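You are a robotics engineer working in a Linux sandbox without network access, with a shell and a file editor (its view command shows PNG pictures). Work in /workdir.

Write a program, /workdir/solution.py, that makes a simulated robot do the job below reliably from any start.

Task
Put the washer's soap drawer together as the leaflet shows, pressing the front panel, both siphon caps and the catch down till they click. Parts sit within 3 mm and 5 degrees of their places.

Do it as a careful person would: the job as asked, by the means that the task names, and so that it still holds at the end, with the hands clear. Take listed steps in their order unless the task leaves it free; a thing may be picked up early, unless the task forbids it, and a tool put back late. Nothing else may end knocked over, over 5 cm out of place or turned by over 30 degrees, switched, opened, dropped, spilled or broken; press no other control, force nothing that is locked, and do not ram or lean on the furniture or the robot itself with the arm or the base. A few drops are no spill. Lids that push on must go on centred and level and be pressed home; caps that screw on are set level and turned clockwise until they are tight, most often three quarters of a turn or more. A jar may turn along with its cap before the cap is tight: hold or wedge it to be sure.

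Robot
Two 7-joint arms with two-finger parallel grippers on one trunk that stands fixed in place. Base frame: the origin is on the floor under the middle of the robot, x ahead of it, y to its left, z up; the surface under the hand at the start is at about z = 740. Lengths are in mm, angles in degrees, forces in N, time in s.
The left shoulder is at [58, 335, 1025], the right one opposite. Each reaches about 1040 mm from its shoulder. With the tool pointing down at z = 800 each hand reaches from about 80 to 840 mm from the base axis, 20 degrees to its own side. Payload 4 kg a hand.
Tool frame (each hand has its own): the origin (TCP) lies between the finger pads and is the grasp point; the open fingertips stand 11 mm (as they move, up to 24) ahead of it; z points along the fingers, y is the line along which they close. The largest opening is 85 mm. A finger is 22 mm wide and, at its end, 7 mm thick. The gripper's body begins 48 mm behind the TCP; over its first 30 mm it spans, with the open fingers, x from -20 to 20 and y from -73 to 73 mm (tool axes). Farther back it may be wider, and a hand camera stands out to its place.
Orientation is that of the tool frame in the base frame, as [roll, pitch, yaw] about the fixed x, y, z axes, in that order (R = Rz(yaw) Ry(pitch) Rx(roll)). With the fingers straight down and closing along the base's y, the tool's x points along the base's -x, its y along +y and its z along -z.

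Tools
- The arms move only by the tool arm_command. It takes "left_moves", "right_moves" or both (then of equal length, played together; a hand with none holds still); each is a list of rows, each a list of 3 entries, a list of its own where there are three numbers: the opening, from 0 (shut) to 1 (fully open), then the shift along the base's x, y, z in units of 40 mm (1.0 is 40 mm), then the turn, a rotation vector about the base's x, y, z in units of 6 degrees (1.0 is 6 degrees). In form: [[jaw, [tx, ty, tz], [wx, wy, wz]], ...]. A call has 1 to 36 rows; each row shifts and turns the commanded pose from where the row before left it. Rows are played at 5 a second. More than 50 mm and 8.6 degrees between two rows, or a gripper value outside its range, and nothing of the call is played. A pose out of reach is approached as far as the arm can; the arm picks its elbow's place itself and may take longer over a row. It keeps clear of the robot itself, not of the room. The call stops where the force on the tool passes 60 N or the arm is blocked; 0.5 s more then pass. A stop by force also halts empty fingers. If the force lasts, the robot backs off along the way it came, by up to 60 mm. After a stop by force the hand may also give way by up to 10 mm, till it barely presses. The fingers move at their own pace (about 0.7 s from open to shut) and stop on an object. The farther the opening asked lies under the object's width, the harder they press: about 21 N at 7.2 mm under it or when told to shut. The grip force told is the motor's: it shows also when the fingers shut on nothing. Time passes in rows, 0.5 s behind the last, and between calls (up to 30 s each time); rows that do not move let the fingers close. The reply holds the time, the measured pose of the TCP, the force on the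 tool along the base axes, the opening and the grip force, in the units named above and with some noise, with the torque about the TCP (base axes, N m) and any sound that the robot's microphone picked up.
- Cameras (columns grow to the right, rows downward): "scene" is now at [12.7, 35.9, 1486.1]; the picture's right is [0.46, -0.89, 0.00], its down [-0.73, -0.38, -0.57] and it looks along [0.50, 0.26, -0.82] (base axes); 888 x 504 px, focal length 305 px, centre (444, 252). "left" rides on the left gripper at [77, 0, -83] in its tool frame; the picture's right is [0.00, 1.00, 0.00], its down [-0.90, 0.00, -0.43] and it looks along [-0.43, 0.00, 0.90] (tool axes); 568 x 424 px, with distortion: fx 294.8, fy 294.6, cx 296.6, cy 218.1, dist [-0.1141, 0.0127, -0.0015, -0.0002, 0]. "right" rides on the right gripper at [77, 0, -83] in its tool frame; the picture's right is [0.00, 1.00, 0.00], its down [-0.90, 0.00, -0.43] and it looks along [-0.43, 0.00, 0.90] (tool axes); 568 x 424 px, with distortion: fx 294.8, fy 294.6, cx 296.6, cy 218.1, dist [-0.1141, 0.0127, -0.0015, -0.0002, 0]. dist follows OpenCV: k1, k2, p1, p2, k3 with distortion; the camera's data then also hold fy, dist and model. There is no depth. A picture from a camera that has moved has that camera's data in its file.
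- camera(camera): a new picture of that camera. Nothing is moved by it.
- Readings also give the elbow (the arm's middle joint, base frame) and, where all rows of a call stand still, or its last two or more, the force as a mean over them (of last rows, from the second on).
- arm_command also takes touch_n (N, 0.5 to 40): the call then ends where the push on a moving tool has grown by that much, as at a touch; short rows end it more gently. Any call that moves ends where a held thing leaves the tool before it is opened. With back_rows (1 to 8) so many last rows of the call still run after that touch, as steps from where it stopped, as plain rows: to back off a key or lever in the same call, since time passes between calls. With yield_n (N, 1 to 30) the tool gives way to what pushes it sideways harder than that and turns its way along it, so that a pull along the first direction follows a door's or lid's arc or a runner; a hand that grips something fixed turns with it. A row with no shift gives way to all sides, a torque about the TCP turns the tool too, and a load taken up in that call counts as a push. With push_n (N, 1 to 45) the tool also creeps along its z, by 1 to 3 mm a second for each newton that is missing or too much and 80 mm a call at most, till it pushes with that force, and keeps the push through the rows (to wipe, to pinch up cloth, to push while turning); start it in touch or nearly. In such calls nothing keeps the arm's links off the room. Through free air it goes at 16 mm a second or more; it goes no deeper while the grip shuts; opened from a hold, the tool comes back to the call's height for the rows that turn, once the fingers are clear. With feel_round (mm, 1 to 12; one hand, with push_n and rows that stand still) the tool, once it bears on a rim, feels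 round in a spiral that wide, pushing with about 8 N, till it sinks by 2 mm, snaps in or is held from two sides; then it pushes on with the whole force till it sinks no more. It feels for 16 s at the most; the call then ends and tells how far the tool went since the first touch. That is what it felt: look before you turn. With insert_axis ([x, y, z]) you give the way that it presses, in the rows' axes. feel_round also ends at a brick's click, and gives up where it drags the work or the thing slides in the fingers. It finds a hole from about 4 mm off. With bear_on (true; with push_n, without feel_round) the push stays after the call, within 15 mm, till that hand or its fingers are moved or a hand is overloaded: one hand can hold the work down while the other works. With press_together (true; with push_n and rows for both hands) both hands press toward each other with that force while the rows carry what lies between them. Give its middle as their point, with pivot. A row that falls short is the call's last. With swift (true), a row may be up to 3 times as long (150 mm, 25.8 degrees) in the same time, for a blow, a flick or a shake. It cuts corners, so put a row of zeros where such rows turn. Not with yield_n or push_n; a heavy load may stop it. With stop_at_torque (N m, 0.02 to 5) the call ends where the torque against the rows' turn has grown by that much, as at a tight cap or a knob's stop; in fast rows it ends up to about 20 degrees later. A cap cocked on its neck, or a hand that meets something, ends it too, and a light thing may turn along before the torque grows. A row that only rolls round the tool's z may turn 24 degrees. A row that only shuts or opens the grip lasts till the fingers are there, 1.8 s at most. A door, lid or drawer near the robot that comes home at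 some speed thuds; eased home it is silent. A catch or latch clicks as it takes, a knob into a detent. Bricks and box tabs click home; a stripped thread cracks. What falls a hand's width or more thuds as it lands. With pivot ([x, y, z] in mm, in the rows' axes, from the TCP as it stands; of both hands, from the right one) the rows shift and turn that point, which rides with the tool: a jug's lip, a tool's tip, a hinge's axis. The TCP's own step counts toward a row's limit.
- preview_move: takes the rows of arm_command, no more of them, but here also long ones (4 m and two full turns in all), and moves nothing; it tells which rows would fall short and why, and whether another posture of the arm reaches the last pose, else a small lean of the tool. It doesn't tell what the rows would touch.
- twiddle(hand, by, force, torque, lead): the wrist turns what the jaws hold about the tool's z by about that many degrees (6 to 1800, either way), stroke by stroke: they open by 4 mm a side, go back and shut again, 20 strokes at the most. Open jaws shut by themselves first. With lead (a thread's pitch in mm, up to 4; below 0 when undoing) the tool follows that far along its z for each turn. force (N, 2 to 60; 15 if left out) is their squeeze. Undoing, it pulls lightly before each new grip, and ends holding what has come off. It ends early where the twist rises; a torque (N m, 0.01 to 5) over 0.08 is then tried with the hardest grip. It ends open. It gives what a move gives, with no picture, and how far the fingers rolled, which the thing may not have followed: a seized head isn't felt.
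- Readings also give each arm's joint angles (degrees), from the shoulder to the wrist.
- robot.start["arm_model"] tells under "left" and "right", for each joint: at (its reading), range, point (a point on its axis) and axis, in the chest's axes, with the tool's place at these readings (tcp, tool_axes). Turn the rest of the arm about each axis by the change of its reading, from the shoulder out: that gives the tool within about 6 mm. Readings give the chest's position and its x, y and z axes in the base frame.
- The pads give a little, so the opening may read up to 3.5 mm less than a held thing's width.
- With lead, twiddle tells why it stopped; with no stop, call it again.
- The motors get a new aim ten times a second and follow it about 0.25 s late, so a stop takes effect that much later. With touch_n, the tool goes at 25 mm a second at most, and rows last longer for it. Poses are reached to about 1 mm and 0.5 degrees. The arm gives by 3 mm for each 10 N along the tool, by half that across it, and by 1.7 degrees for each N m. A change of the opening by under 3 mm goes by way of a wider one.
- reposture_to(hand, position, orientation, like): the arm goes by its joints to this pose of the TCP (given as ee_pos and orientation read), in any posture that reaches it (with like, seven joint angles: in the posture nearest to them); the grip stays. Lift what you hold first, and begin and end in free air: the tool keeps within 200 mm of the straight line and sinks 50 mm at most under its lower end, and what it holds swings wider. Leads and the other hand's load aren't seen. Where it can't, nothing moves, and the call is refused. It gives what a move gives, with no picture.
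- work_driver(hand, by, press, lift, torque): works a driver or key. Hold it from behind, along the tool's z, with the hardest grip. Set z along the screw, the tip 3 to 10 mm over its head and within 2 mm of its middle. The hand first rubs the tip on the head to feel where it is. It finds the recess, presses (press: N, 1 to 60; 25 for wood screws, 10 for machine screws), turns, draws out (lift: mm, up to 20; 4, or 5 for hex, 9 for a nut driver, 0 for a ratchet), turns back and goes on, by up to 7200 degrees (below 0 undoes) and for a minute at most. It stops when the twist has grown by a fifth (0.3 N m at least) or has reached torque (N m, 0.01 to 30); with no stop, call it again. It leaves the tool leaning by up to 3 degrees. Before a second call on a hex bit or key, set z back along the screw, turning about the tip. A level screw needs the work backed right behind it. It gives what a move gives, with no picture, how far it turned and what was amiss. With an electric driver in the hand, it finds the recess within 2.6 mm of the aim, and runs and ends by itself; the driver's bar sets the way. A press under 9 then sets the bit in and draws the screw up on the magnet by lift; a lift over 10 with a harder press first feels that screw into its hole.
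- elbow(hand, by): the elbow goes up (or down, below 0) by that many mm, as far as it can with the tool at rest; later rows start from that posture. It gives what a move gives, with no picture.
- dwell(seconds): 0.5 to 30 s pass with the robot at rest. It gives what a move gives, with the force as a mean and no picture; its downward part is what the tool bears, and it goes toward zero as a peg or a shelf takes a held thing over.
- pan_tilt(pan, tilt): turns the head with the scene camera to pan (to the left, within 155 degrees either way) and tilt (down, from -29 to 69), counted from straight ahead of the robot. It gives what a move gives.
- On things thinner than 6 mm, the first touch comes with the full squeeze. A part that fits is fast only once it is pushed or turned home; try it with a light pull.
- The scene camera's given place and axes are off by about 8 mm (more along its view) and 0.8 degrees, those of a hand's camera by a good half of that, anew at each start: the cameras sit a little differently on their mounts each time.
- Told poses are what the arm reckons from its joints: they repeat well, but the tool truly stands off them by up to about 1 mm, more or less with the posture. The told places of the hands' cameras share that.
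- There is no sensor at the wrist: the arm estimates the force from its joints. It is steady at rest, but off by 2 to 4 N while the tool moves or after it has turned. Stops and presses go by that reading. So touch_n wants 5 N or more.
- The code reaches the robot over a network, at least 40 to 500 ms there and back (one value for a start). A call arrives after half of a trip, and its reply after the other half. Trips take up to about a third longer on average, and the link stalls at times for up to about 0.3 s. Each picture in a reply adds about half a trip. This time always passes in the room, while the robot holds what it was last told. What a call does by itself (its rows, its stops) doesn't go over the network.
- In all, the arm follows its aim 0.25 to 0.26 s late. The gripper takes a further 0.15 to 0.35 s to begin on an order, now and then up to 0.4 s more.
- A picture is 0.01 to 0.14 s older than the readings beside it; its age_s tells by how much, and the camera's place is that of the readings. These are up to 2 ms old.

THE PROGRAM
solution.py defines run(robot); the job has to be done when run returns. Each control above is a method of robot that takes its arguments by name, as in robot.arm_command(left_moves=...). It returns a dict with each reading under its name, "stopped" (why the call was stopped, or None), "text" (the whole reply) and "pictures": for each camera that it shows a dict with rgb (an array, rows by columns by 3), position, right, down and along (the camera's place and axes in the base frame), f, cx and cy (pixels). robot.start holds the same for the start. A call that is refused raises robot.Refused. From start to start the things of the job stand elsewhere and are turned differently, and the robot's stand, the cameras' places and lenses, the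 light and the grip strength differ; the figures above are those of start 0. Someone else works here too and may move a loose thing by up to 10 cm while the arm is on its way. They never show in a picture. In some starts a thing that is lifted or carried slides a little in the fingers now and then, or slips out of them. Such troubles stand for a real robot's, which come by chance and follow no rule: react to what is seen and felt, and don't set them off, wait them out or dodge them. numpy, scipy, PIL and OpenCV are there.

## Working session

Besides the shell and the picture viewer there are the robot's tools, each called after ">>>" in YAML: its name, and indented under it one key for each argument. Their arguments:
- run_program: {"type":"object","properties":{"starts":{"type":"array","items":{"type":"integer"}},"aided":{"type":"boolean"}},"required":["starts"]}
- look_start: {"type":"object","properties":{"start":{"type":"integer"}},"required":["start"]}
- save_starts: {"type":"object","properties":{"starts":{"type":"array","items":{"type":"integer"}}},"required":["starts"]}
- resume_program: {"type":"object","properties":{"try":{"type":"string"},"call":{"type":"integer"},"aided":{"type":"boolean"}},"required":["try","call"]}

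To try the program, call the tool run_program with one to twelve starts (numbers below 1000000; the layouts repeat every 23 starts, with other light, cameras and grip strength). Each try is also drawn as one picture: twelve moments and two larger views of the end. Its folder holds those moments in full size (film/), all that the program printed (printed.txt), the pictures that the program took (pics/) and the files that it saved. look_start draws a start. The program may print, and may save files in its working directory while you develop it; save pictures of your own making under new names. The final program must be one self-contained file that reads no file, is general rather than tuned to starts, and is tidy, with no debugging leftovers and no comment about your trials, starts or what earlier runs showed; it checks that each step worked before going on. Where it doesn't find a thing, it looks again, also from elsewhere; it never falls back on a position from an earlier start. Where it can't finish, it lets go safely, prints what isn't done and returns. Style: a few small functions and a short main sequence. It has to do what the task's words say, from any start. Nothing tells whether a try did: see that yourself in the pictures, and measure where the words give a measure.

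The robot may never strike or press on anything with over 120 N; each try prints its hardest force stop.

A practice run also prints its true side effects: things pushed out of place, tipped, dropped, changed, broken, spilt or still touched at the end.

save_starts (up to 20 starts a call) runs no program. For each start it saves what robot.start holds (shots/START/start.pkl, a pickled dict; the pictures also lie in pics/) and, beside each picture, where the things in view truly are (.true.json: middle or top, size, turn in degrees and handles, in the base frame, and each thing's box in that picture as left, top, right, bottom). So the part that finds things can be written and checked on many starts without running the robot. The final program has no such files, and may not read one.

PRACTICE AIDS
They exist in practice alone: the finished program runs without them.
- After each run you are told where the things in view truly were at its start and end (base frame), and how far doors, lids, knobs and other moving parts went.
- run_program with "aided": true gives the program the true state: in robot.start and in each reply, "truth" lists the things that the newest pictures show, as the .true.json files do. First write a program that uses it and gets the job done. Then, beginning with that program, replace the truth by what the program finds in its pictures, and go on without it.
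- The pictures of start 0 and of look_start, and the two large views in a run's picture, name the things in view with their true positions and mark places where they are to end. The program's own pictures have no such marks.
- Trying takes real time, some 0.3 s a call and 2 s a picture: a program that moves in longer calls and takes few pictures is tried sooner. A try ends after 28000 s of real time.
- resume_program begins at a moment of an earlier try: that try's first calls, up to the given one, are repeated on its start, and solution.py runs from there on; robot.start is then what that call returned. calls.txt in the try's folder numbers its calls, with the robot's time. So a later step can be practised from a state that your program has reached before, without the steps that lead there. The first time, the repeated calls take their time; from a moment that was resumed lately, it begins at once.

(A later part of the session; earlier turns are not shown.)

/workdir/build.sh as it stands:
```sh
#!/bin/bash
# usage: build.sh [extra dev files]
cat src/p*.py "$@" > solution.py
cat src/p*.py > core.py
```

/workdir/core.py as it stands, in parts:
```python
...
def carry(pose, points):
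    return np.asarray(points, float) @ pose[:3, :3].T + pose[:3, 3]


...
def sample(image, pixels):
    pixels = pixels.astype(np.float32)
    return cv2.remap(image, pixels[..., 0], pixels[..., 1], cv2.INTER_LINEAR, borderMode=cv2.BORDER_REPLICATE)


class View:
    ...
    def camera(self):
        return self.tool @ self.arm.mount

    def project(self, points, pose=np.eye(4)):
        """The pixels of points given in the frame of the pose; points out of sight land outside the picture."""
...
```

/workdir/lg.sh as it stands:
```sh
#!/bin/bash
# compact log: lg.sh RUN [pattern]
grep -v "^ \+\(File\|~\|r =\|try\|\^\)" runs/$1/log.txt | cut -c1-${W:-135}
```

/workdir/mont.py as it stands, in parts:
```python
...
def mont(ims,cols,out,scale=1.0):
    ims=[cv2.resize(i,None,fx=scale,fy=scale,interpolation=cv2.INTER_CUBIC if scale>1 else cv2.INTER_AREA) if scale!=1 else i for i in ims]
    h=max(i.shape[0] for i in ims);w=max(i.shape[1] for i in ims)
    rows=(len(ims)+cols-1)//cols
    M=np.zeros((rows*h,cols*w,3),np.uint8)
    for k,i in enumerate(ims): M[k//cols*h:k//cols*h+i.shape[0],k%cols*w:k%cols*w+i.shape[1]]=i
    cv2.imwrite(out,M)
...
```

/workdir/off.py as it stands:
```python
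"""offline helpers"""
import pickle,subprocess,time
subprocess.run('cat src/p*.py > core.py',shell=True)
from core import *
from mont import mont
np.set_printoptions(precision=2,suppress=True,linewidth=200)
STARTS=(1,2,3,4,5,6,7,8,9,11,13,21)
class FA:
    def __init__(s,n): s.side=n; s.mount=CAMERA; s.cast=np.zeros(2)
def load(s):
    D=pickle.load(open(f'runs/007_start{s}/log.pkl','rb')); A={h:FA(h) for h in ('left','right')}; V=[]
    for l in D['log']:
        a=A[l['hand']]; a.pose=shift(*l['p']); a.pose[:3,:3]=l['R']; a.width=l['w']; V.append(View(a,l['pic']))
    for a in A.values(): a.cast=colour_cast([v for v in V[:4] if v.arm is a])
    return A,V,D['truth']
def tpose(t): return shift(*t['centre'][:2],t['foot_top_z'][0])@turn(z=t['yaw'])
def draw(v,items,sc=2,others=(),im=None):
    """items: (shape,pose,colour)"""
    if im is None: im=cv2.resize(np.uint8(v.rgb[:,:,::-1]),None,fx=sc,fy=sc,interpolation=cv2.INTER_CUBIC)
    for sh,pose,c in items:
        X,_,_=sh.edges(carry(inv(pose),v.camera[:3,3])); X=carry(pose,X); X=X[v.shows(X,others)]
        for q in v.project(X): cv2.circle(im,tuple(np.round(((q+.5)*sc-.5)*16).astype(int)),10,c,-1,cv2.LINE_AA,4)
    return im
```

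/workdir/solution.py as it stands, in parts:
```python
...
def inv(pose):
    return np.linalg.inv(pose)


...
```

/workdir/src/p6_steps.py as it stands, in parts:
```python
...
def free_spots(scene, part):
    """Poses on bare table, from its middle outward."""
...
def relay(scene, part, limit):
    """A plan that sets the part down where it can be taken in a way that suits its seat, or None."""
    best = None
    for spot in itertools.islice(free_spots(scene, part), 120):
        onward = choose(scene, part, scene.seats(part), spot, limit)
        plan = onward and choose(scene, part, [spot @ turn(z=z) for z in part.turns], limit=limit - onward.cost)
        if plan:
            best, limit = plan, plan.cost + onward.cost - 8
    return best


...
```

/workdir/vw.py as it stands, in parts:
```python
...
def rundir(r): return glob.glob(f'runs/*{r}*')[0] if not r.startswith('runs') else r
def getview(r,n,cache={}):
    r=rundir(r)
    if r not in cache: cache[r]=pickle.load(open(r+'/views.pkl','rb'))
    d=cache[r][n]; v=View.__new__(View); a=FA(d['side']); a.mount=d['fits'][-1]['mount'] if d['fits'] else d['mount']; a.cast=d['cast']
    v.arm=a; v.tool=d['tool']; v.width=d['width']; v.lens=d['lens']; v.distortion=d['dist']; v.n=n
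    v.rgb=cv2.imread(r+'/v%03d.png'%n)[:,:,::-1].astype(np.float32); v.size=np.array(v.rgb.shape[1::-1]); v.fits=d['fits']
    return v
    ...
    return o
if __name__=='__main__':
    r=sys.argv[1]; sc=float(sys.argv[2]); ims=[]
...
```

```bash
cd /workdir; python3 - <<'EOF'
p='src/p6_steps.py'; s=open(p).read()
s=s.replace("""    for spot in itertools.islice(free_spots(scene, part), 120):
""","""    for spot in itertools.islice(free_spots(scene, part), 120):
        if limit < 3:
            break
""")
open(p,'w').write(s)
EOF
timeout 500 python3 -u dry.py | cut -c1-200; ./build.sh dev.py
```

```text
0 fpaL0/20 ycaL16/20 bcaL0/20 ygrR0/6 bgrL0/6 pcoR16/26 lgaR0/26 tsiR0/4 rcaL0/40 3.5
1 dboL8/3 fpaL0/20 ycaR24/20 bcaL0/20 ygrL0/6 bgrL0/6 pcoR24/26 lgaR32/4 tsiL0/4 rcaL0/40 5.8
2 fpaL0/20 ycaR0/20 ycaL0/20 bcaL8/20 ygrR0/6 ygrL0/6 bgrL0/6 pcoL8/26 lgaR0/26 tsiL8/4 rcaL0/30 4.0
3 fpaL16/20 ycaR0/20 bcaL0/20 ygrL0/6 bgrL0/6 pcoR0/26 lgaR0/26 tsiR8/30 rcaL0/30 3.1
4 fpaL8/20 ycaL16/20 bcaL8/20 ygrR0/6 bgrL0/6 pcoL0/26 lgaL0/26 tsiL0/4 rcaL16/40 2.5
5 fpaL0/20 ycaL24/20 bcaL0/20 ygrL24/6 bgrL16/30 pcoR40/26 lgaR24/26 tsiR0/4 rcaL8/30 9.8
6 fpaL0/20 ycaR16/20 bcaL0/20 ygrR56/6 bgrL0/6 pcoR0/26 lgaR8/4 tsiR0/4 rcaL0/30 11.5
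7 fpaL0/20 ycaR24/20 bcaL0/20 ygrL16/6 bgrL0/6 pcoR0/26 pcoL16/26 lgaR24/26 tsiL0/4 rcaL16/30 5.9
8 dboL16/3 fpaL8/20 ycaR16/20 bcaL0/20 ygrL0/6 bgrL0/6 pcoR8/26 lgaL16/4 tsiR24/30 rcaL0/30 2.4
9 fpaL0/20 ycaR0/20 bcaL8/20 ygrR8/6 bgrR0/30 pcoR16/26 lgaR16/26 tsiR0/4 rcaL16/30 2.7
10 fpaL24/20 ycaL8/20 bcaL8/20 ygrR16/30 bgrR0/6 pcoR16/26 lgaR8/26 tsiR16/4 rcaL0/30 2.9
11 fpaL0/20 ycaR0/20 bcaL0/20 ygrR0/6 bgrR8/6 pcoR0/26 lgaR0/26 tsiR0/4 rcaL0/30 3.3
12 fpaL0/20 ycaR0/20 bcaL0/20 ygrR0/6 bgrL0/6 pcoR8/4 lgaR16/4 tsiR0/4 rcaR0/30 2.6
13 fpaL8/20 ycaR16/20 bcaL8/20 ygrL8/6 bgrL0/6 pcoR24/26 lgaR16/26 tsiR8/4 rcaL0/30 2.7
14 fpaL0/20 ycaR0/20 bcaL8/20 ygrR0/6 bgrL0/6 pcoR0/26 lgaR0/26 tsiR0/4 rcaR0/30 3.5
15 fpaL0/20 fpaR32/20 ycaR0/20 bcaL8/20 ygrL0/6 bgrL8/6 pcoR0/26 lgaR0/26 tsiR16/4 rcaL0/30 7.9
16 fpaL0/20 ycaR16/20 bcaL16/20 ygrL8/30 bgrL0/6 pcoR8/26 lgaR0/26 tsiR8/4 rcaL0/30 2.5
17 fpaL0/20 ycaR0/20 bcaL0/20 ygrR0/6 bgrL0/6 pcoR0/26 lgaR8/26 tsiR0/4 rcaL0/30 2.8
18 dboL0/3 fpaL0/20 fpaL16/20 ycaR8/20 bcaL0/20 ygrL0/6 bgrL0/6 pcoR0/26 lgaR16/26 tsiR24/30 rcaL0/30 6.8
19 fpaL0/20 fpaL0/20 ycaR8/20 bcaL0/20 ygrL0/6 bgrL0/6 pcoR24/26 lgaR40/26 tsiL0/4 rcaL0/30 5.7
20 fpaL0/20 ycaL16/20 bcaL0/20 ygrL0/6 bgrL0/30 pcoL16/4 lgaL16/4 tsiL0/4 rcaL0/30 3.0
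21 fpaL0/20 fpaR0/20 ycaR0/20 bcaR24/20 ygrR0/6 bgrR0/6 pcoR0/26 lgaR0/26 tsiR16/4 rcaL0/30 3.3
22 fpaL8/20 ycaR16/20 bcaL0/20 ygrR16/6 bgrL0/6 pcoR0/26 lgaR0/26 tsiR0/4 rcaL0/30 3.3
```

>>> run_program:
  starts: [46,47,50,51,52,53]

```text
start 46: the program ran to its end; ended at 498 s after 288 calls; force stops 0; side effects: none; picture: runs/016_start46/film.png
truly, at the start (base frame, mm): soap drawer body middle [590.0, 91.0, 771.0], turned -82.0 degrees; blue grille middle [579.0, 496.0, 753.0], turned 147.0 degrees; yellow grille middle [602.0, -108.0, 753.0], turned 173.0 degrees; tablet sieve middle [459.0, -129.0, 762.0], turned 157.0 degrees; liquid gate middle [688.0, -98.0, 781.0], turned -59.0 degrees; powder comb middle [722.0, -77.0, 781.0], turned -59.0 degrees; blue siphon cap middle [639.0, 253.0, 758.0], turned -55.0 degrees; yellow siphon cap middle [782.0, 29.0, 758.0], turned -157.0 degrees; release catch middle [502.0, 239.0, 751.0], turned -86.0 degrees; drawer front panel middle [644.0, 319.0, 773.0], turned -174.0 degrees; small pine holder middle [705.0, -88.0, 753.0], turned 31.0 degrees
truly, at the end (base frame, mm): soap drawer body middle [591.0, 89.0, 771.0], turned -82.0 degrees; blue grille middle [554.0, 83.0, 801.0], turned 98.0 degrees; yellow grille middle [649.0, 42.0, 801.0], turned 98.0 degrees; tablet sieve middle [552.0, 27.0, 796.0], turned 98.0 degrees; liquid gate middle [554.0, 139.0, 779.0], turned -81.0 degrees; powder comb middle [656.0, 154.0, 779.0], turned -82.0 degrees; blue siphon cap middle [554.0, 83.0, 766.0], turned -47.0 degrees; yellow siphon cap middle [649.0, 42.0, 766.0], turned 136.0 degrees; release catch middle [653.0, 98.0, 797.0], turned -81.0 degrees; drawer front panel middle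 [488.0, 73.0, 774.0], turned -81.0 degrees
Looking again: the powder comb is not seen in the fingers
Looking again: the powder comb is not seen in the fingers

start 47: the program ran to its end; ended at 556 s after 256 calls; force stops 0; side effects: none; picture: runs/016_start47/film.png
truly, at the start (base frame, mm): soap drawer body middle [697.0, 112.0, 771.0], turned 170.0 degrees; blue grille middle [526.0, 209.0, 753.0], turned 161.0 degrees; yellow grille middle [521.0, -55.0, 753.0], turned -30.0 degrees; tablet sieve middle [523.0, -165.0, 762.0], turned 107.0 degrees; liquid gate middle [672.0, -154.0, 781.0], turned -100.0 degrees; powder comb middle [712.0, -160.0, 781.0], turned -100.0 degrees; blue siphon cap middle [769.0, 295.0, 758.0], turned -82.0 degrees; yellow siphon cap middle [817.0, -41.0, 758.0], turned -80.0 degrees; release catch middle [633.0, 265.0, 751.0], turned 103.0 degrees; drawer front panel middle [653.0, 405.0, 773.0], turned -39.0 degrees; small pine holder middle [692.0, -157.0, 753.0], turned -10.0 degrees
truly, at the end (base frame, mm): soap drawer body middle [699.0, 90.0, 771.0], turned 169.0 degrees; blue grille middle [706.0, 127.0, 801.0], turned -11.0 degrees; yellow grille middle [636.0, 52.0, 801.0], turned -11.0 degrees; tablet sieve middle [523.0, -165.0, 762.0], turned 107.0 degrees; liquid gate middle [672.0, -153.0, 781.0], turned -99.0 degrees; powder comb middle [713.0, -158.0, 781.0], turned -99.0 degrees; blue siphon cap middle [706.0, 128.0, 766.0], turned -33.0 degrees; yellow siphon cap middle [636.0, 51.0, 766.0], turned -123.0 degrees; release catch middle [633.0, 265.0, 751.0], turned 103.0 degrees; drawer front panel middle [718.0, 193.0, 774.0], turned 169.0 degrees; small pine holder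 middle [692.0, -157.0, 753.0], turned -9.0 degrees; leaflet middle [1010.0, 48.0, 873.0], turned -107.0 degrees
Looking again: the powder comb is not seen in the fingers
Looking again: the powder comb is not seen in the fingers
Looking again: the powder comb is not seen in the fingers
Looking again: the powder comb is not seen in the fingers
Looking again: the powder comb is not seen in the fingers
olution.py", line 1092, in assemble
    raise Trouble(f'the {part.name} could not be put in')
<run_path>.Trouble: the powder comb could not be put in

start 50: the program ran to its end; ended at 515 s after 293 calls; force stops 0; side effects: none; picture: runs/016_start50/film.png
truly, at the start (base frame, mm): soap drawer body middle [605.0, 168.0, 771.0], turned 180.0 degrees; blue grille middle [465.0, 111.0, 753.0], turned -4.0 degrees; yellow grille middle [713.0, -226.0, 753.0], turned 68.0 degrees; tablet sieve middle [550.0, -182.0, 762.0], turned -98.0 degrees; liquid gate middle [578.0, -75.0, 781.0], turned -115.0 degrees; powder comb middle [615.0, -92.0, 781.0], turned -115.0 degrees; blue siphon cap middle [654.0, 312.0, 758.0], turned -104.0 degrees; yellow siphon cap middle [755.0, -14.0, 758.0], turned -168.0 degrees; release catch middle [471.0, 237.0, 751.0], turned -125.0 degrees; drawer front panel middle [657.0, 409.0, 773.0], turned 3.0 degrees; small pine holder middle [596.0, -83.0, 753.0], turned -25.0 degrees
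truly, at the end (base frame, mm): soap drawer body middle [607.0, 163.0, 771.0], turned 180.0 degrees; blue grille middle [608.0, 200.0, 801.0], turned 0.0 degrees; yellow grille middle [553.0, 113.0, 801.0], turned 180.0 degrees; tablet sieve middle [553.0, 212.0, 796.0], turned 0.0 degrees; liquid gate middle [663.0, 192.0, 779.0], turned 180.0 degrees; powder comb middle [663.0, 98.0, 779.0], turned 180.0 degrees; blue siphon cap middle [608.0, 201.0, 766.0], turned -28.0 degrees; release catch middle [607.0, 101.0, 797.0], turned -180.0 degrees; drawer front panel middle [608.0, 268.0, 774.0], turned 180.0 degrees
Looking again: the powder comb does not go in

start 51: the program ran to its end; ended at 389 s after 254 calls; force stops 0; side effects: none; picture: runs/016_start51/film.png
truly, at the start (base frame, mm): soap drawer body middle [679.0, 108.0, 771.0], turned -91.0 degrees; blue grille middle [831.0, 289.0, 753.0], turned -177.0 degrees; yellow grille middle [503.0, 84.0, 753.0], turned 8.0 degrees; tablet sieve middle [631.0, -312.0, 762.0], turned 143.0 degrees; liquid gate middle [756.0, -173.0, 781.0], turned -105.0 degrees; powder comb middle [795.0, -184.0, 781.0], turned -105.0 degrees; blue siphon cap middle [723.0, 256.0, 758.0], turned -81.0 degrees; yellow siphon cap middle [826.0, 78.0, 758.0], turned -6.0 degrees; release catch middle [604.0, 304.0, 751.0], turned 81.0 degrees; drawer front panel middle [592.0, 381.0, 773.0], turned 10.0 degrees
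truly, at the end (base frame, mm): soap drawer body middle [684.0, 106.0, 771.0], turned -91.0 degrees; blue grille middle [646.0, 106.0, 801.0], turned 89.0 degrees; yellow grille middle [733.0, 50.0, 801.0], turned 89.0 degrees; tablet sieve middle [634.0, 52.0, 796.0], turned -91.0 degrees; liquid gate middle [656.0, 162.0, 779.0], turned -91.0 degrees; powder comb middle [750.0, 160.0, 779.0], turned -90.0 degrees; blue siphon cap middle [646.0, 107.0, 766.0], turned 101.0 degrees; yellow siphon cap middle [733.0, 50.0, 766.0], turned -86.0 degrees; release catch middle [746.0, 105.0, 797.0], turned 88.0 degrees; drawer front panel middle [579.0, 108.0, 774.0], turned -91.0 degrees

start 52: the program ran to its end; ended at 550 s after 336 calls; force stops 0; side effects: none; picture: runs/016_start52/film.png
truly, at the start (base frame, mm): soap drawer body middle [639.0, -5.0, 771.0], turned 177.0 degrees; blue grille middle [658.0, 174.0, 753.0], turned -79.0 degrees; yellow grille middle [966.0, -155.0, 753.0], turned 133.0 degrees; tablet sieve middle [651.0, -280.0, 762.0], turned 138.0 degrees; liquid gate middle [672.0, -164.0, 781.0], turned -103.0 degrees; powder comb middle [711.0, -173.0, 781.0], turned -103.0 degrees; blue siphon cap middle [705.0, 261.0, 758.0], turned -86.0 degrees; yellow siphon cap middle [769.0, -29.0, 758.0], turned -76.0 degrees; release catch middle [527.0, 222.0, 751.0], turned -66.0 degrees; drawer front panel middle [635.0, 351.0, 773.0], turned -6.0 degrees; small pine holder middle [692.0, -168.0, 753.0], turned -13.0 degrees
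truly, at the end (base frame, mm): soap drawer body middle [642.0, -14.0, 771.0], turned 177.0 degrees; blue grille middle [644.0, 24.0, 801.0], turned 177.0 degrees; yellow grille middle [584.0, -60.0, 801.0], turned 176.0 degrees; tablet sieve middle [590.0, 38.0, 796.0], turned 177.0 degrees; liquid gate middle [699.0, 13.0, 779.0], turned -3.0 degrees; powder comb middle [693.0, -82.0, 779.0], turned -3.0 degrees; blue siphon cap middle [644.0, 24.0, 766.0], turned 63.0 degrees; yellow siphon cap middle [584.0, -60.0, 766.0], turned -99.0 degrees; release catch middle [638.0, -76.0, 797.0], turned 177.0 degrees; drawer front panel middle [648.0, 91.0, 774.0], turned 177.0 degrees
Looking again: the powder comb does not go in
Looking again: the release catch is not where it was

start 53: the program ran to its end; ended at 396 s after 210 calls; force stops 0; side effects: none; picture: runs/016_start53/film.png
truly, at the start (base frame, mm): soap drawer body middle [716.0, 71.0, 771.0], turned -100.0 degrees; blue grille middle [587.0, 274.0, 753.0], turned -7.0 degrees; yellow grille middle [531.0, -5.0, 753.0], turned 83.0 degrees; tablet sieve middle [529.0, 141.0, 762.0], turned 91.0 degrees; liquid gate middle [680.0, -249.0, 781.0], turned -69.0 degrees; powder comb middle [717.0, -234.0, 781.0], turned -69.0 degrees; blue siphon cap middle [719.0, 256.0, 758.0], turned -68.0 degrees; yellow siphon cap middle [662.0, -102.0, 758.0], turned 96.0 degrees; release catch middle [503.0, 247.0, 751.0], turned -65.0 degrees; drawer front panel middle [690.0, 368.0, 773.0], turned 1.0 degrees
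truly, at the end (base frame, mm): soap drawer body middle [722.0, 70.0, 771.0], turned -100.0 degrees; blue grille middle [685.0, 77.0, 801.0], turned 79.0 degrees; yellow grille middle [762.0, 7.0, 801.0], turned 79.0 degrees; tablet sieve middle [529.0, 141.0, 762.0], turned 91.0 degrees; liquid gate middle [680.0, -249.0, 781.0], turned -69.0 degrees; powder comb middle [480.0, -14.0, 742.0], turned 0.0 degrees; blue siphon cap middle [685.0, 77.0, 766.0], turned -42.0 degrees; yellow siphon cap middle [762.0, 7.0, 766.0], turned 174.0 degrees; release catch middle [503.0, 247.0, 751.0], turned -65.0 degrees; drawer front panel middle [619.0, 89.0, 774.0], turned -100.0 degrees; small pine holder middle [698.0, -242.0, 753.0], turned 21.0 degrees; leaflet middle [999.0, 113.0, 873.0], turned -82.0 degrees
Looking again: the blue siphon cap is not where it was
Looking again: the powder comb is not where it was
Looking again: the powder comb is not found
Looking again: the powder comb is not found
Looking again: the powder comb is not found
Looking again: the powder comb is not found
olution.py", line 1092, in assemble
    raise Trouble(f'the {part.name} could not be put in')
<run_path>.Trouble: the powder comb could not be put in
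```

```bash
cd /workdir; for s in 46 47 50 52; do echo == $s; ./lg.sh 016_start$s | awk '/PICK powder/{f=1} /PICK liquid/{f=0} f' | grep -v "find \|leaflet\|fit drawer body\|fit \(tablet\|release\|liquid\)" | head -24; done
```

```text
== 46
 250.7 PICK powder comb right 26 tilt 16 [722.7 -77.7 745.9 121.3   0. ]
 259.8    fit powder comb v [50] [ 0.4  0.3 -0.2 -0.7  0.4 -0. ] 0.83
 263.4    fit powder comb v [51] [-0.4  0.1 -0.1  0.3 -0.2 -0. ] 0.76
 266.9    fit powder comb v [52] [ 0.2 -0.3  0.   0.5 -0.7  0. ] 0.39
 266.9    fit powder comb v [52] [-0.  -0.8  0.   1.4 -0.  -1.5] 0.41
 269.6    > right stopped in row 9 (right hand): TOUCH | 
 273.0 TROUBLE in fetch the powder comb is not seen in the fingers
 286.8    fit powder comb v [53, 54, 55, 56] [ 0.  -0.   0.9  0.   0.7 -0.1] 0.93
 286.8    fit powder comb v [53, 54, 55, 56] [ 0.  -0.   0.9  0.   0.7 -0.1] 0.92
 286.8    fit powder comb v [53, 54, 55, 56] [ 0.  -0.  -0.2  0.2  0.1 -0.1] 0.92
 286.8    fit powder comb v [53, 54, 55, 56] [ 0.  -0.  -0.2  0.2  0.1 -0.1] 0.91
 286.8    fit powder comb v [53, 54, 55, 56] [ 0.  -0.   0.3  0.1  0.3 -0.1] 0.92
 286.8    fit powder comb v [53, 54, 55, 56] [ 0.  -0.   0.3  0.1  0.3 -0.1] 0.93
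 286.8 PICK powder comb right 26 tilt 16 [722.5 -76.6 745.9 -58.4   0. ]
 299.7    fit powder comb v [57] [ 0.2 -0.1 -0.3 -0.7 -0.4 -0. ] 0.80
 303.4    fit powder comb v [58] [-0.3  0.1 -0.4  0.1 -0.2 -0. ] 0.83
 306.9    fit powder comb v [59] [ 0.1 -0.1  0.  -0.1  0.1  0. ] 0.38
 306.9    fit powder comb v [59] [ 0.1 -0.1  0.   0.1  0.1 -0.1] 0.38
 309.8    > right stopped in row 9 (right hand): TOUCH | 
 313.0 TROUBLE in fetch the powder comb is not seen in the fingers
 326.8    fit powder comb v [60, 61, 62, 63] [ 0.  -0.   1.   0.4 -0.5 -0.1] 0.94
 326.8    fit powder comb v [60, 61, 62, 63] [ 0.  -0.   0.9  0.5 -0.5 -0.1] 0.95
 326.8    fit powder comb v [60, 61, 62, 63] [ 0.  -0.   0.5  0.4  0.2 -0.1] 0.95
 326.8    fit powder comb v [60, 61, 62, 63] [ 0.  -0.   0.5  0.4  0.2 -0.1] 0.95
== 47
 326.9 PICK powder comb right 26 tilt 24 [ 711.2 -161.8  746.1  -99.1    0. ]
 336.9    fit powder comb v [56] [ 0.7 -0.2 -0.8  1.5  1.9 -0. ] 0.97
 341.0    fit powder comb v [57] [ 0.2  0.1  0.1 -0.5 -0.5 -0. ] 0.77
 345.1    fit powder comb v [58] [ 0.   0.2 -0.1  0.6  0.   0.1] 0.31
 345.1    fit powder comb v [58] [ 0.   0.1 -0.1  0.  -0.   0. ] 0.32
 352.6 TROUBLE in fetch the powder comb is not seen in the fingers
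 368.7    fit powder comb v [59, 60, 61, 62] [ 0.   0.  -0.2 -0.9 -0.7  0.1] 0.61
 368.7    fit powder comb v [59, 60, 61, 62] [ 0.   0.  -0.2 -0.9 -0.7  0. ] 0.60
 368.7    fit powder comb v [59, 60, 61, 62] [ 0.   0.   0.9 -1.  -0.2  0. ] 0.57
 368.7    fit powder comb v [59, 60, 61, 62] [ 0.   0.   0.8 -1.1 -0.2  0. ] 0.54
 368.7    fit powder comb v [59, 60, 61, 62] [ 0.   0.  -0.3  0.4  0.4  0. ] 0.54
 368.7    fit powder comb v [59, 60, 61, 62] [ 0.   0.  -0.3  0.3  0.3  0. ] 0.55
 368.7 PICK powder comb right 26 tilt 24 [ 712.4 -161.1  746.1   81.2    0. ]
 383.4    fit powder comb v [63] [ 0.3  1.4 -1.2  1.2  1.6 -0. ] 0.99
 387.3    fit powder comb v [64] [ 0.5  0.4  0.4 -0.4 -0.2 -0. ] 0.76
 391.3    fit powder comb v [65] [-0.1 -0.2  0.1  0.2 -0.   0. ] 0.34
 391.3    fit powder comb v [65] [-0.  -4.3  0.1 -0.1  0.   0.1] 0.38
 398.9 TROUBLE in fetch the powder comb is not seen in the fingers
 415.0    fit powder comb v [66, 67, 68, 69] [ 0.   0.  -0.6 -0.4 -0.6  0.1] 0.63
 415.0    fit powder comb v [66, 67, 68, 69] [ 0.   0.  -0.5 -0.6 -0.8  0.1] 0.65
 415.0    fit powder comb v [66, 67, 68, 69] [ 0.   0.  -0.5 -0.6 -0.7  0.1] 0.63
 415.0    fit powder comb v [66, 67, 68, 69] [ 0.   0.  -0.5 -0.6 -0.7  0.1] 0.63
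 415.0    fit powder comb v [66, 67, 68, 69] [ 0.   0.  -0.1 -0.7 -0.5  0.1] 0.65
 415.0    fit powder comb v [66, 67, 68, 69] [ 0.   0.  -0.1 -0.7 -0.5  0.1] 0.66
== 50
 267.4 PICK powder comb left 26 tilt 0 [614.8 -92.  745.9  65.    0. ]
 271.0    fit powder comb v [50] [-0.1 -0.2  0.2 -0.2 -0.1  0. ] 0.96
 275.0    fit powder comb v [51] [-0.2 -0.3 -0.3  0.2  0.1 -0. ] 0.85
 278.9    fit powder comb v [52] [ 0.2 -1.4 -0.1  0.6 -0.2 -0.6] 0.76
 278.9    fit powder comb v [52] [-0.   5.2 -0.  -3.8 -0.  -4.6] 0.78
 278.9   held 26.0 [ 1.1 -0.  -0.1 -0.1  1.   1.5]
 282.8    fit powder comb v [53] [ 0.1 -1.4 -0.1  0.6 -0.2 -0.5] 0.85
 282.8    fit powder comb v [53] [ 0.1 -0.3 -0.   0.5  0.1 -0.7] 0.86
 285.2    fit powder comb v [54] [ 0.2 -1.4 -0.1  0.6 -0.1 -0.5] 0.85
 285.2    fit powder comb v [54] [ 0.1 -0.3 -0.   0.6  0.1 -0.7] 0.85
 287.0    fit powder comb v [55] [ 0.2 -1.4 -0.1  0.5 -0.1 -0.4] 0.84
 287.0    fit powder comb v [55] [ 0.1 -0.3  0.   0.6  0.1 -0.7] 0.84
 288.9    fit powder comb v [56] [ 0.2 -1.4 -0.1  0.5 -0.2 -0.3] 0.85
 288.9    fit powder comb v [56] [ 0.1 -0.3 -0.   0.6  0.1 -0.7] 0.85
 288.9    above [ -0.3   0.4  -0.3   1.   -0.3 -54.7] F [0.8 0.  2.2] w 26.0
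 293.9    > left stopped in row 5 (left hand): TOUCH | 
 293.9    down [  0.1  -0.2   0.2   1.7  -0.5 -50.6] F [-0.2  0.2 -0.3] w 26.0
 295.3    fit powder comb v [57] [ 0.1 -1.5 -0.1  0.5 -0.  -0.4] 0.85
 295.3    fit powder comb v [57] [ 0.1 -0.3 -0.1  0.5  0.1 -0.7] 0.86
 297.1    fit powder comb v [58] [ 0.1 -1.5 -0.2  0.5 -0.  -0.4] 0.84
 297.1    fit powder comb v [58] [ 0.1 -0.3 -0.   0.6  0.1 -0.7] 0.86
 299.0    fit powder comb v [59] [ 0.1 -1.5 -0.2  0.5 -0.  -0.4] 0.85
 299.0    fit powder comb v [59] [ 0.  -0.3 -0.1  0.6  0.  -0.7] 0.85
 300.7    fit powder comb v [60] [ 0.  -1.5 -0.1  0.5 -0.1 -0.4] 0.84
== 52
 260.1 PICK powder comb right 26 tilt 0 [ 711.3 -173.2  745.9 -102.9    0. ]
 269.0    fit powder comb v [50] [ 0.2 -0.4  0.2  0.5  0.2 -0. ] 0.93
 272.6    fit powder comb v [51] [ 0.   0.4 -0.2  0.1  0.1 -0.1] 0.85
 276.0    fit powder comb v [52] [-0.3 -1.1 -0.1  0.6  0.5 -0.5] 0.77
 276.0    fit powder comb v [52] [-0.2 -0.3 -0.1  0.5 -0.2 -0.7] 0.78
 276.0   held 26.0 [-1.2 -0.1  0.1  0.5 -0.4  1.2]
 280.3    fit powder comb v [53] [-0.2 -0.9 -0.   0.7  0.4 -0.5] 0.85
 280.3    fit powder comb v [53] [-0.1 -0.4  0.1  0.7 -0.1 -0.8] 0.85
 282.2    fit powder comb v [54] [-0.2 -1.   0.1  0.7  0.3 -0.6] 0.85
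 282.2    fit powder comb v [54] [-0.2 -0.3 -0.1  0.6 -0.1 -0.8] 0.85
 283.6    fit powder comb v [55] [-0.2 -0.9 -0.   0.6  0.4 -0.4] 0.84
 283.6    fit powder comb v [55] [-0.2 -0.4 -0.   0.6 -0.2 -0.7] 0.84
 284.9    fit powder comb v [56] [-0.2 -0.8 -0.   0.7  0.3 -0.5] 0.81
 284.9    fit powder comb v [56] [-0.1 -0.3 -0.   0.6 -0.1 -0.8] 0.83
 284.9    above [ -0.3   0.2   0.    1.5  -0.3 -55.4] F [ 0.9  0.2 -2.2] w 26.0
 289.6    > right stopped in row 5 (right hand): TOUCH | 
 289.6    down [  0.2   0.1   0.    0.5   0.1 -50.5] F [ 0.5 -1.3  1.2] w 26.0
 290.8    fit powder comb v [57] [-0.1 -1.   0.1  0.7  0.4 -0.6] 0.84
 290.8    fit powder comb v [57] [-0.1 -0.2 -0.   0.4 -0.1 -0.5] 0.84
 292.2    fit powder comb v [58] [ 0.  -0.9 -0.   0.8  0.4 -0.6] 0.85
 292.2    fit powder comb v [58] [-0.1 -0.3 -0.   0.5 -0.1 -0.7] 0.85
 293.5    fit powder comb v [59] [-0.1 -1.   0.1  0.7  0.4 -0.6] 0.84
 293.5    fit powder comb v [59] [-0.1 -0.3  0.   0.5 -0.1 -0.7] 0.84
 294.8    fit powder comb v [60] [-0.2 -0.9 -0.   0.7  0.3 -0.6] 0.83
```

```bash
cd /workdir; python3 vw.py 016_start47 2.5 2 190,150,400,400 57 58 && cp v/a.png v/b.png;  python3 vw.py 016_start52 2.5 2 190,150,400,400 53r 56; python3 -c "
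import cv2,numpy as np
cv2.imwrite('v/a.png',np.vstack([cv2.imread('v/b.png'),cv2.imread('v/a.png')]))"
```

```text
(no output)
```

View /workdir/v/a.png

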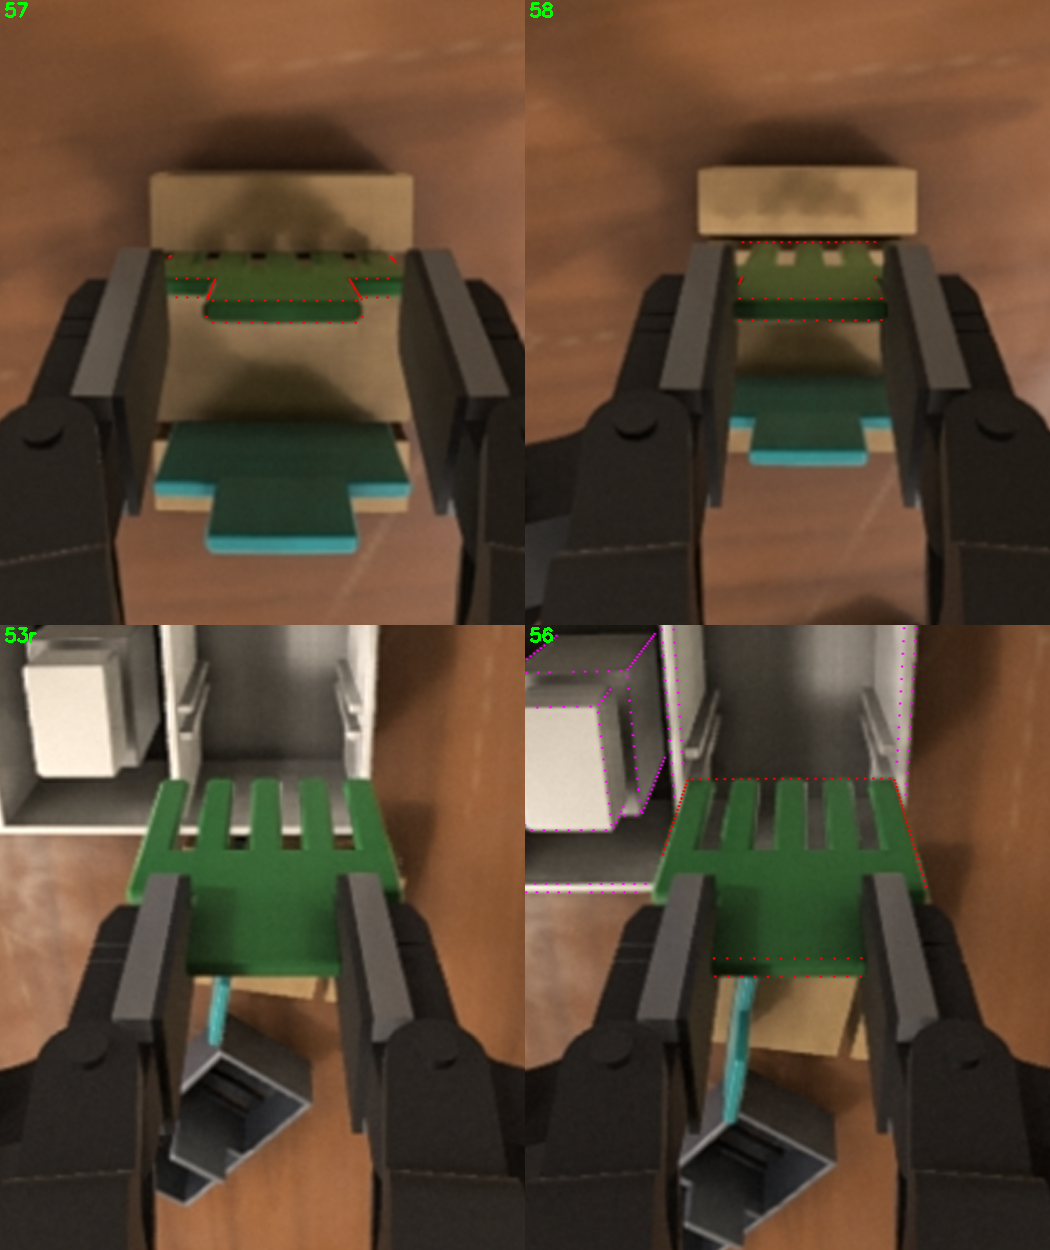

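```bash
cd /workdir; cat > t13.py <<'EOF'
"""rectified top view of the body at rib height"""
from vw import *
def rect(v,pose,z,box=(-90,90,-105,105),k=2.5):
    xs=np.arange(box[0],box[1],1/k); ys=np.arange(box[3],box[2],-1/k)
    g=np.stack(np.meshgrid(xs,ys),-1); g=np.dstack([g,np.full(g.shape[:2],z)])
    im=np.uint8(sample(v.rgb,v.project(g,pose)))[:,:,::-1].copy()
    for y in (-30,68): cv2.line(im,(int((-70-box[0])*k),int((box[3]-y)*k)),(int((-40-box[0])*k),int((box[3]-y)*k)),(0,0,255),1)
    return im
if __name__=='__main__':
    ims=[]
    for r in sys.argv[1:]:
        best=None
        for n in range(4,10):
            v=getview(r,n); f=[f for f in v.fits if 'body' in f['name']][-1]
            e=carry(inv(f['pose']),v.camera[:3,3]); d=np.hypot(e[0]+30,e[1]-30)
            if best is None or d<best[0]: best=d,v,f['pose']
        im=rect(best[1],best[2],54); cv2.putText(im,r,(4,16),0,.6,(0,255,0),2); ims.append(im)
    mont(ims,3,'v/a.png')
EOF
python3 t13.py 015_start14 016_start46 016_start47 016_start50 016_start51 016_start52
```

```text
(no output)
```

View /workdir/v/a.png

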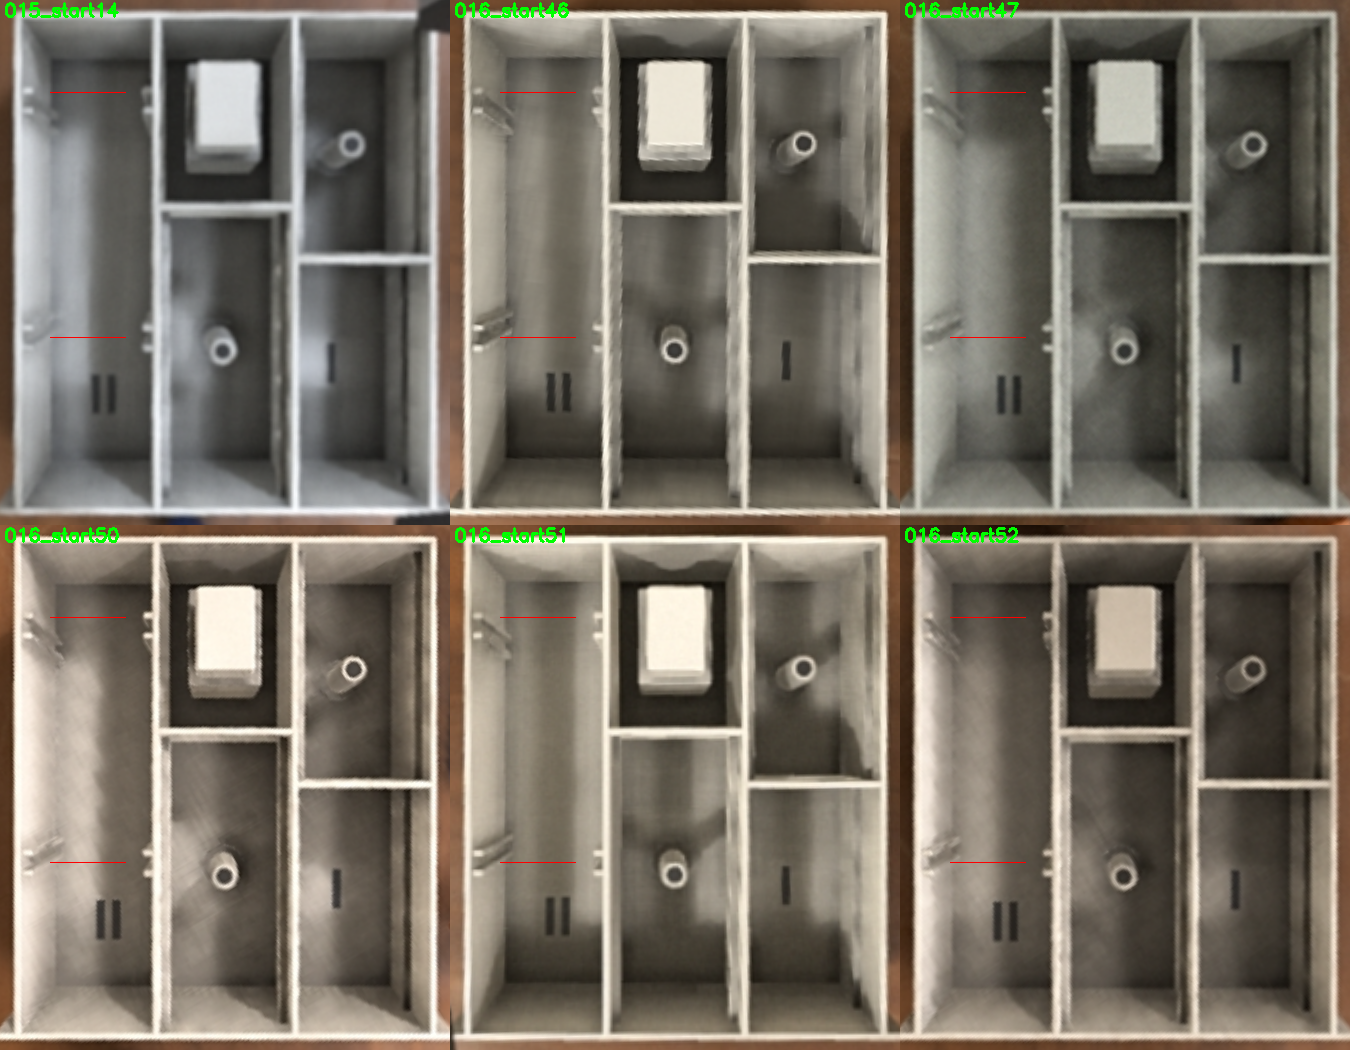

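```bash
cd /workdir; cat > t14.py <<'EOF'
from vw import *
def face(v,pose,y,k=8):
    xs=np.arange(-32,32,1/k); zs=np.arange(76,-8,-1/k)
    X,Z=np.meshgrid(xs,zs); g=np.dstack([X,0*X+y,Z])
    im=np.uint8(sample(v.rgb,v.project(g,pose)))[:,:,::-1].copy()
    for x in range(-30,31,5): cv2.line(im,(int((x+32)*k),im.shape[0]-30),(int((x+32)*k),im.shape[0]),(0,0,255),1)
    for z in range(0,76,10): cv2.line(im,(0,int((76-z)*k)),(30,int((76-z)*k)),(0,0,255),1)
    return im
ims=[]
for r,name in (('016_start52','powder comb'),('016_start52','liquid gate'),('016_start50','powder comb')):
    D=pickle.load(open(rundir(r)+'/views.pkl','rb'))
    ns=[n for n,d in enumerate(D) if d['width']<30 and any(f['name']==name and f['pivot'] is not None for f in d['fits'])]
    v=getview(r,ns[1]); f=[f for f in v.fits if f['name']==name][0]
    e=carry(inv(f['start']),v.camera[:3,3]); ims.append(face(v,f['start'],np.sign(e[1])*1.8)); print(r,name,ns[1],e)
mont(ims,3,'v/a.png')
# slot profile
from t13 import rect
for r in '015_start14 016_start46 016_start47 016_start50 016_start51 016_start52'.split():
  o=[]
  for y0 in (65,-30):
    P=[]
    for n in range(4,10):
        v=getview(r,n); f=[f for f in v.fits if 'body' in f['name']][-1]; e=carry(inv(f['pose']),v.camera[:3,3])
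        ys=np.arange(-10,10.01,.25)
        for x in ((-79,) if e[0]>-79 else ())+((-31,) if e[0]<-31 else ()):
            P.append(sample(v.rgb.mean(2),v.project(np.c_[0*ys+x,ys+y0,0*ys+54][None],f['pose']))[0])
    p=np.mean(P,0); o.append([ys[:40][p[:40].argmax()],ys[40:][p[40:].argmax()]])
  print(r,o)
EOF
python3 t14.py | sed 's/np.float64//g'
```

```text
016_start52 powder comb 53 [  1.13  75.79 162.06]
016_start52 liquid gate 97 [ -0.38 -60.86 173.96]
016_start50 powder comb 53 [  0.41 -73.55 160.34]
015_start14 [[(-4.25), (4.0)], [(-4.25), (4.0)]]
016_start46 [[(-4.5), (3.75)], [(-4.5), (4.0)]]
016_start47 [[(-4.0), (4.25)], [(-4.0), (4.0)]]
016_start50 [[(-3.75), (4.0)], [(-10.0), (4.25)]]
016_start51 [[(-4.25), (3.75)], [(-4.0), (3.75)]]
016_start52 [[(-4.0), (4.25)], [(-10.0), (10.0)]]
```

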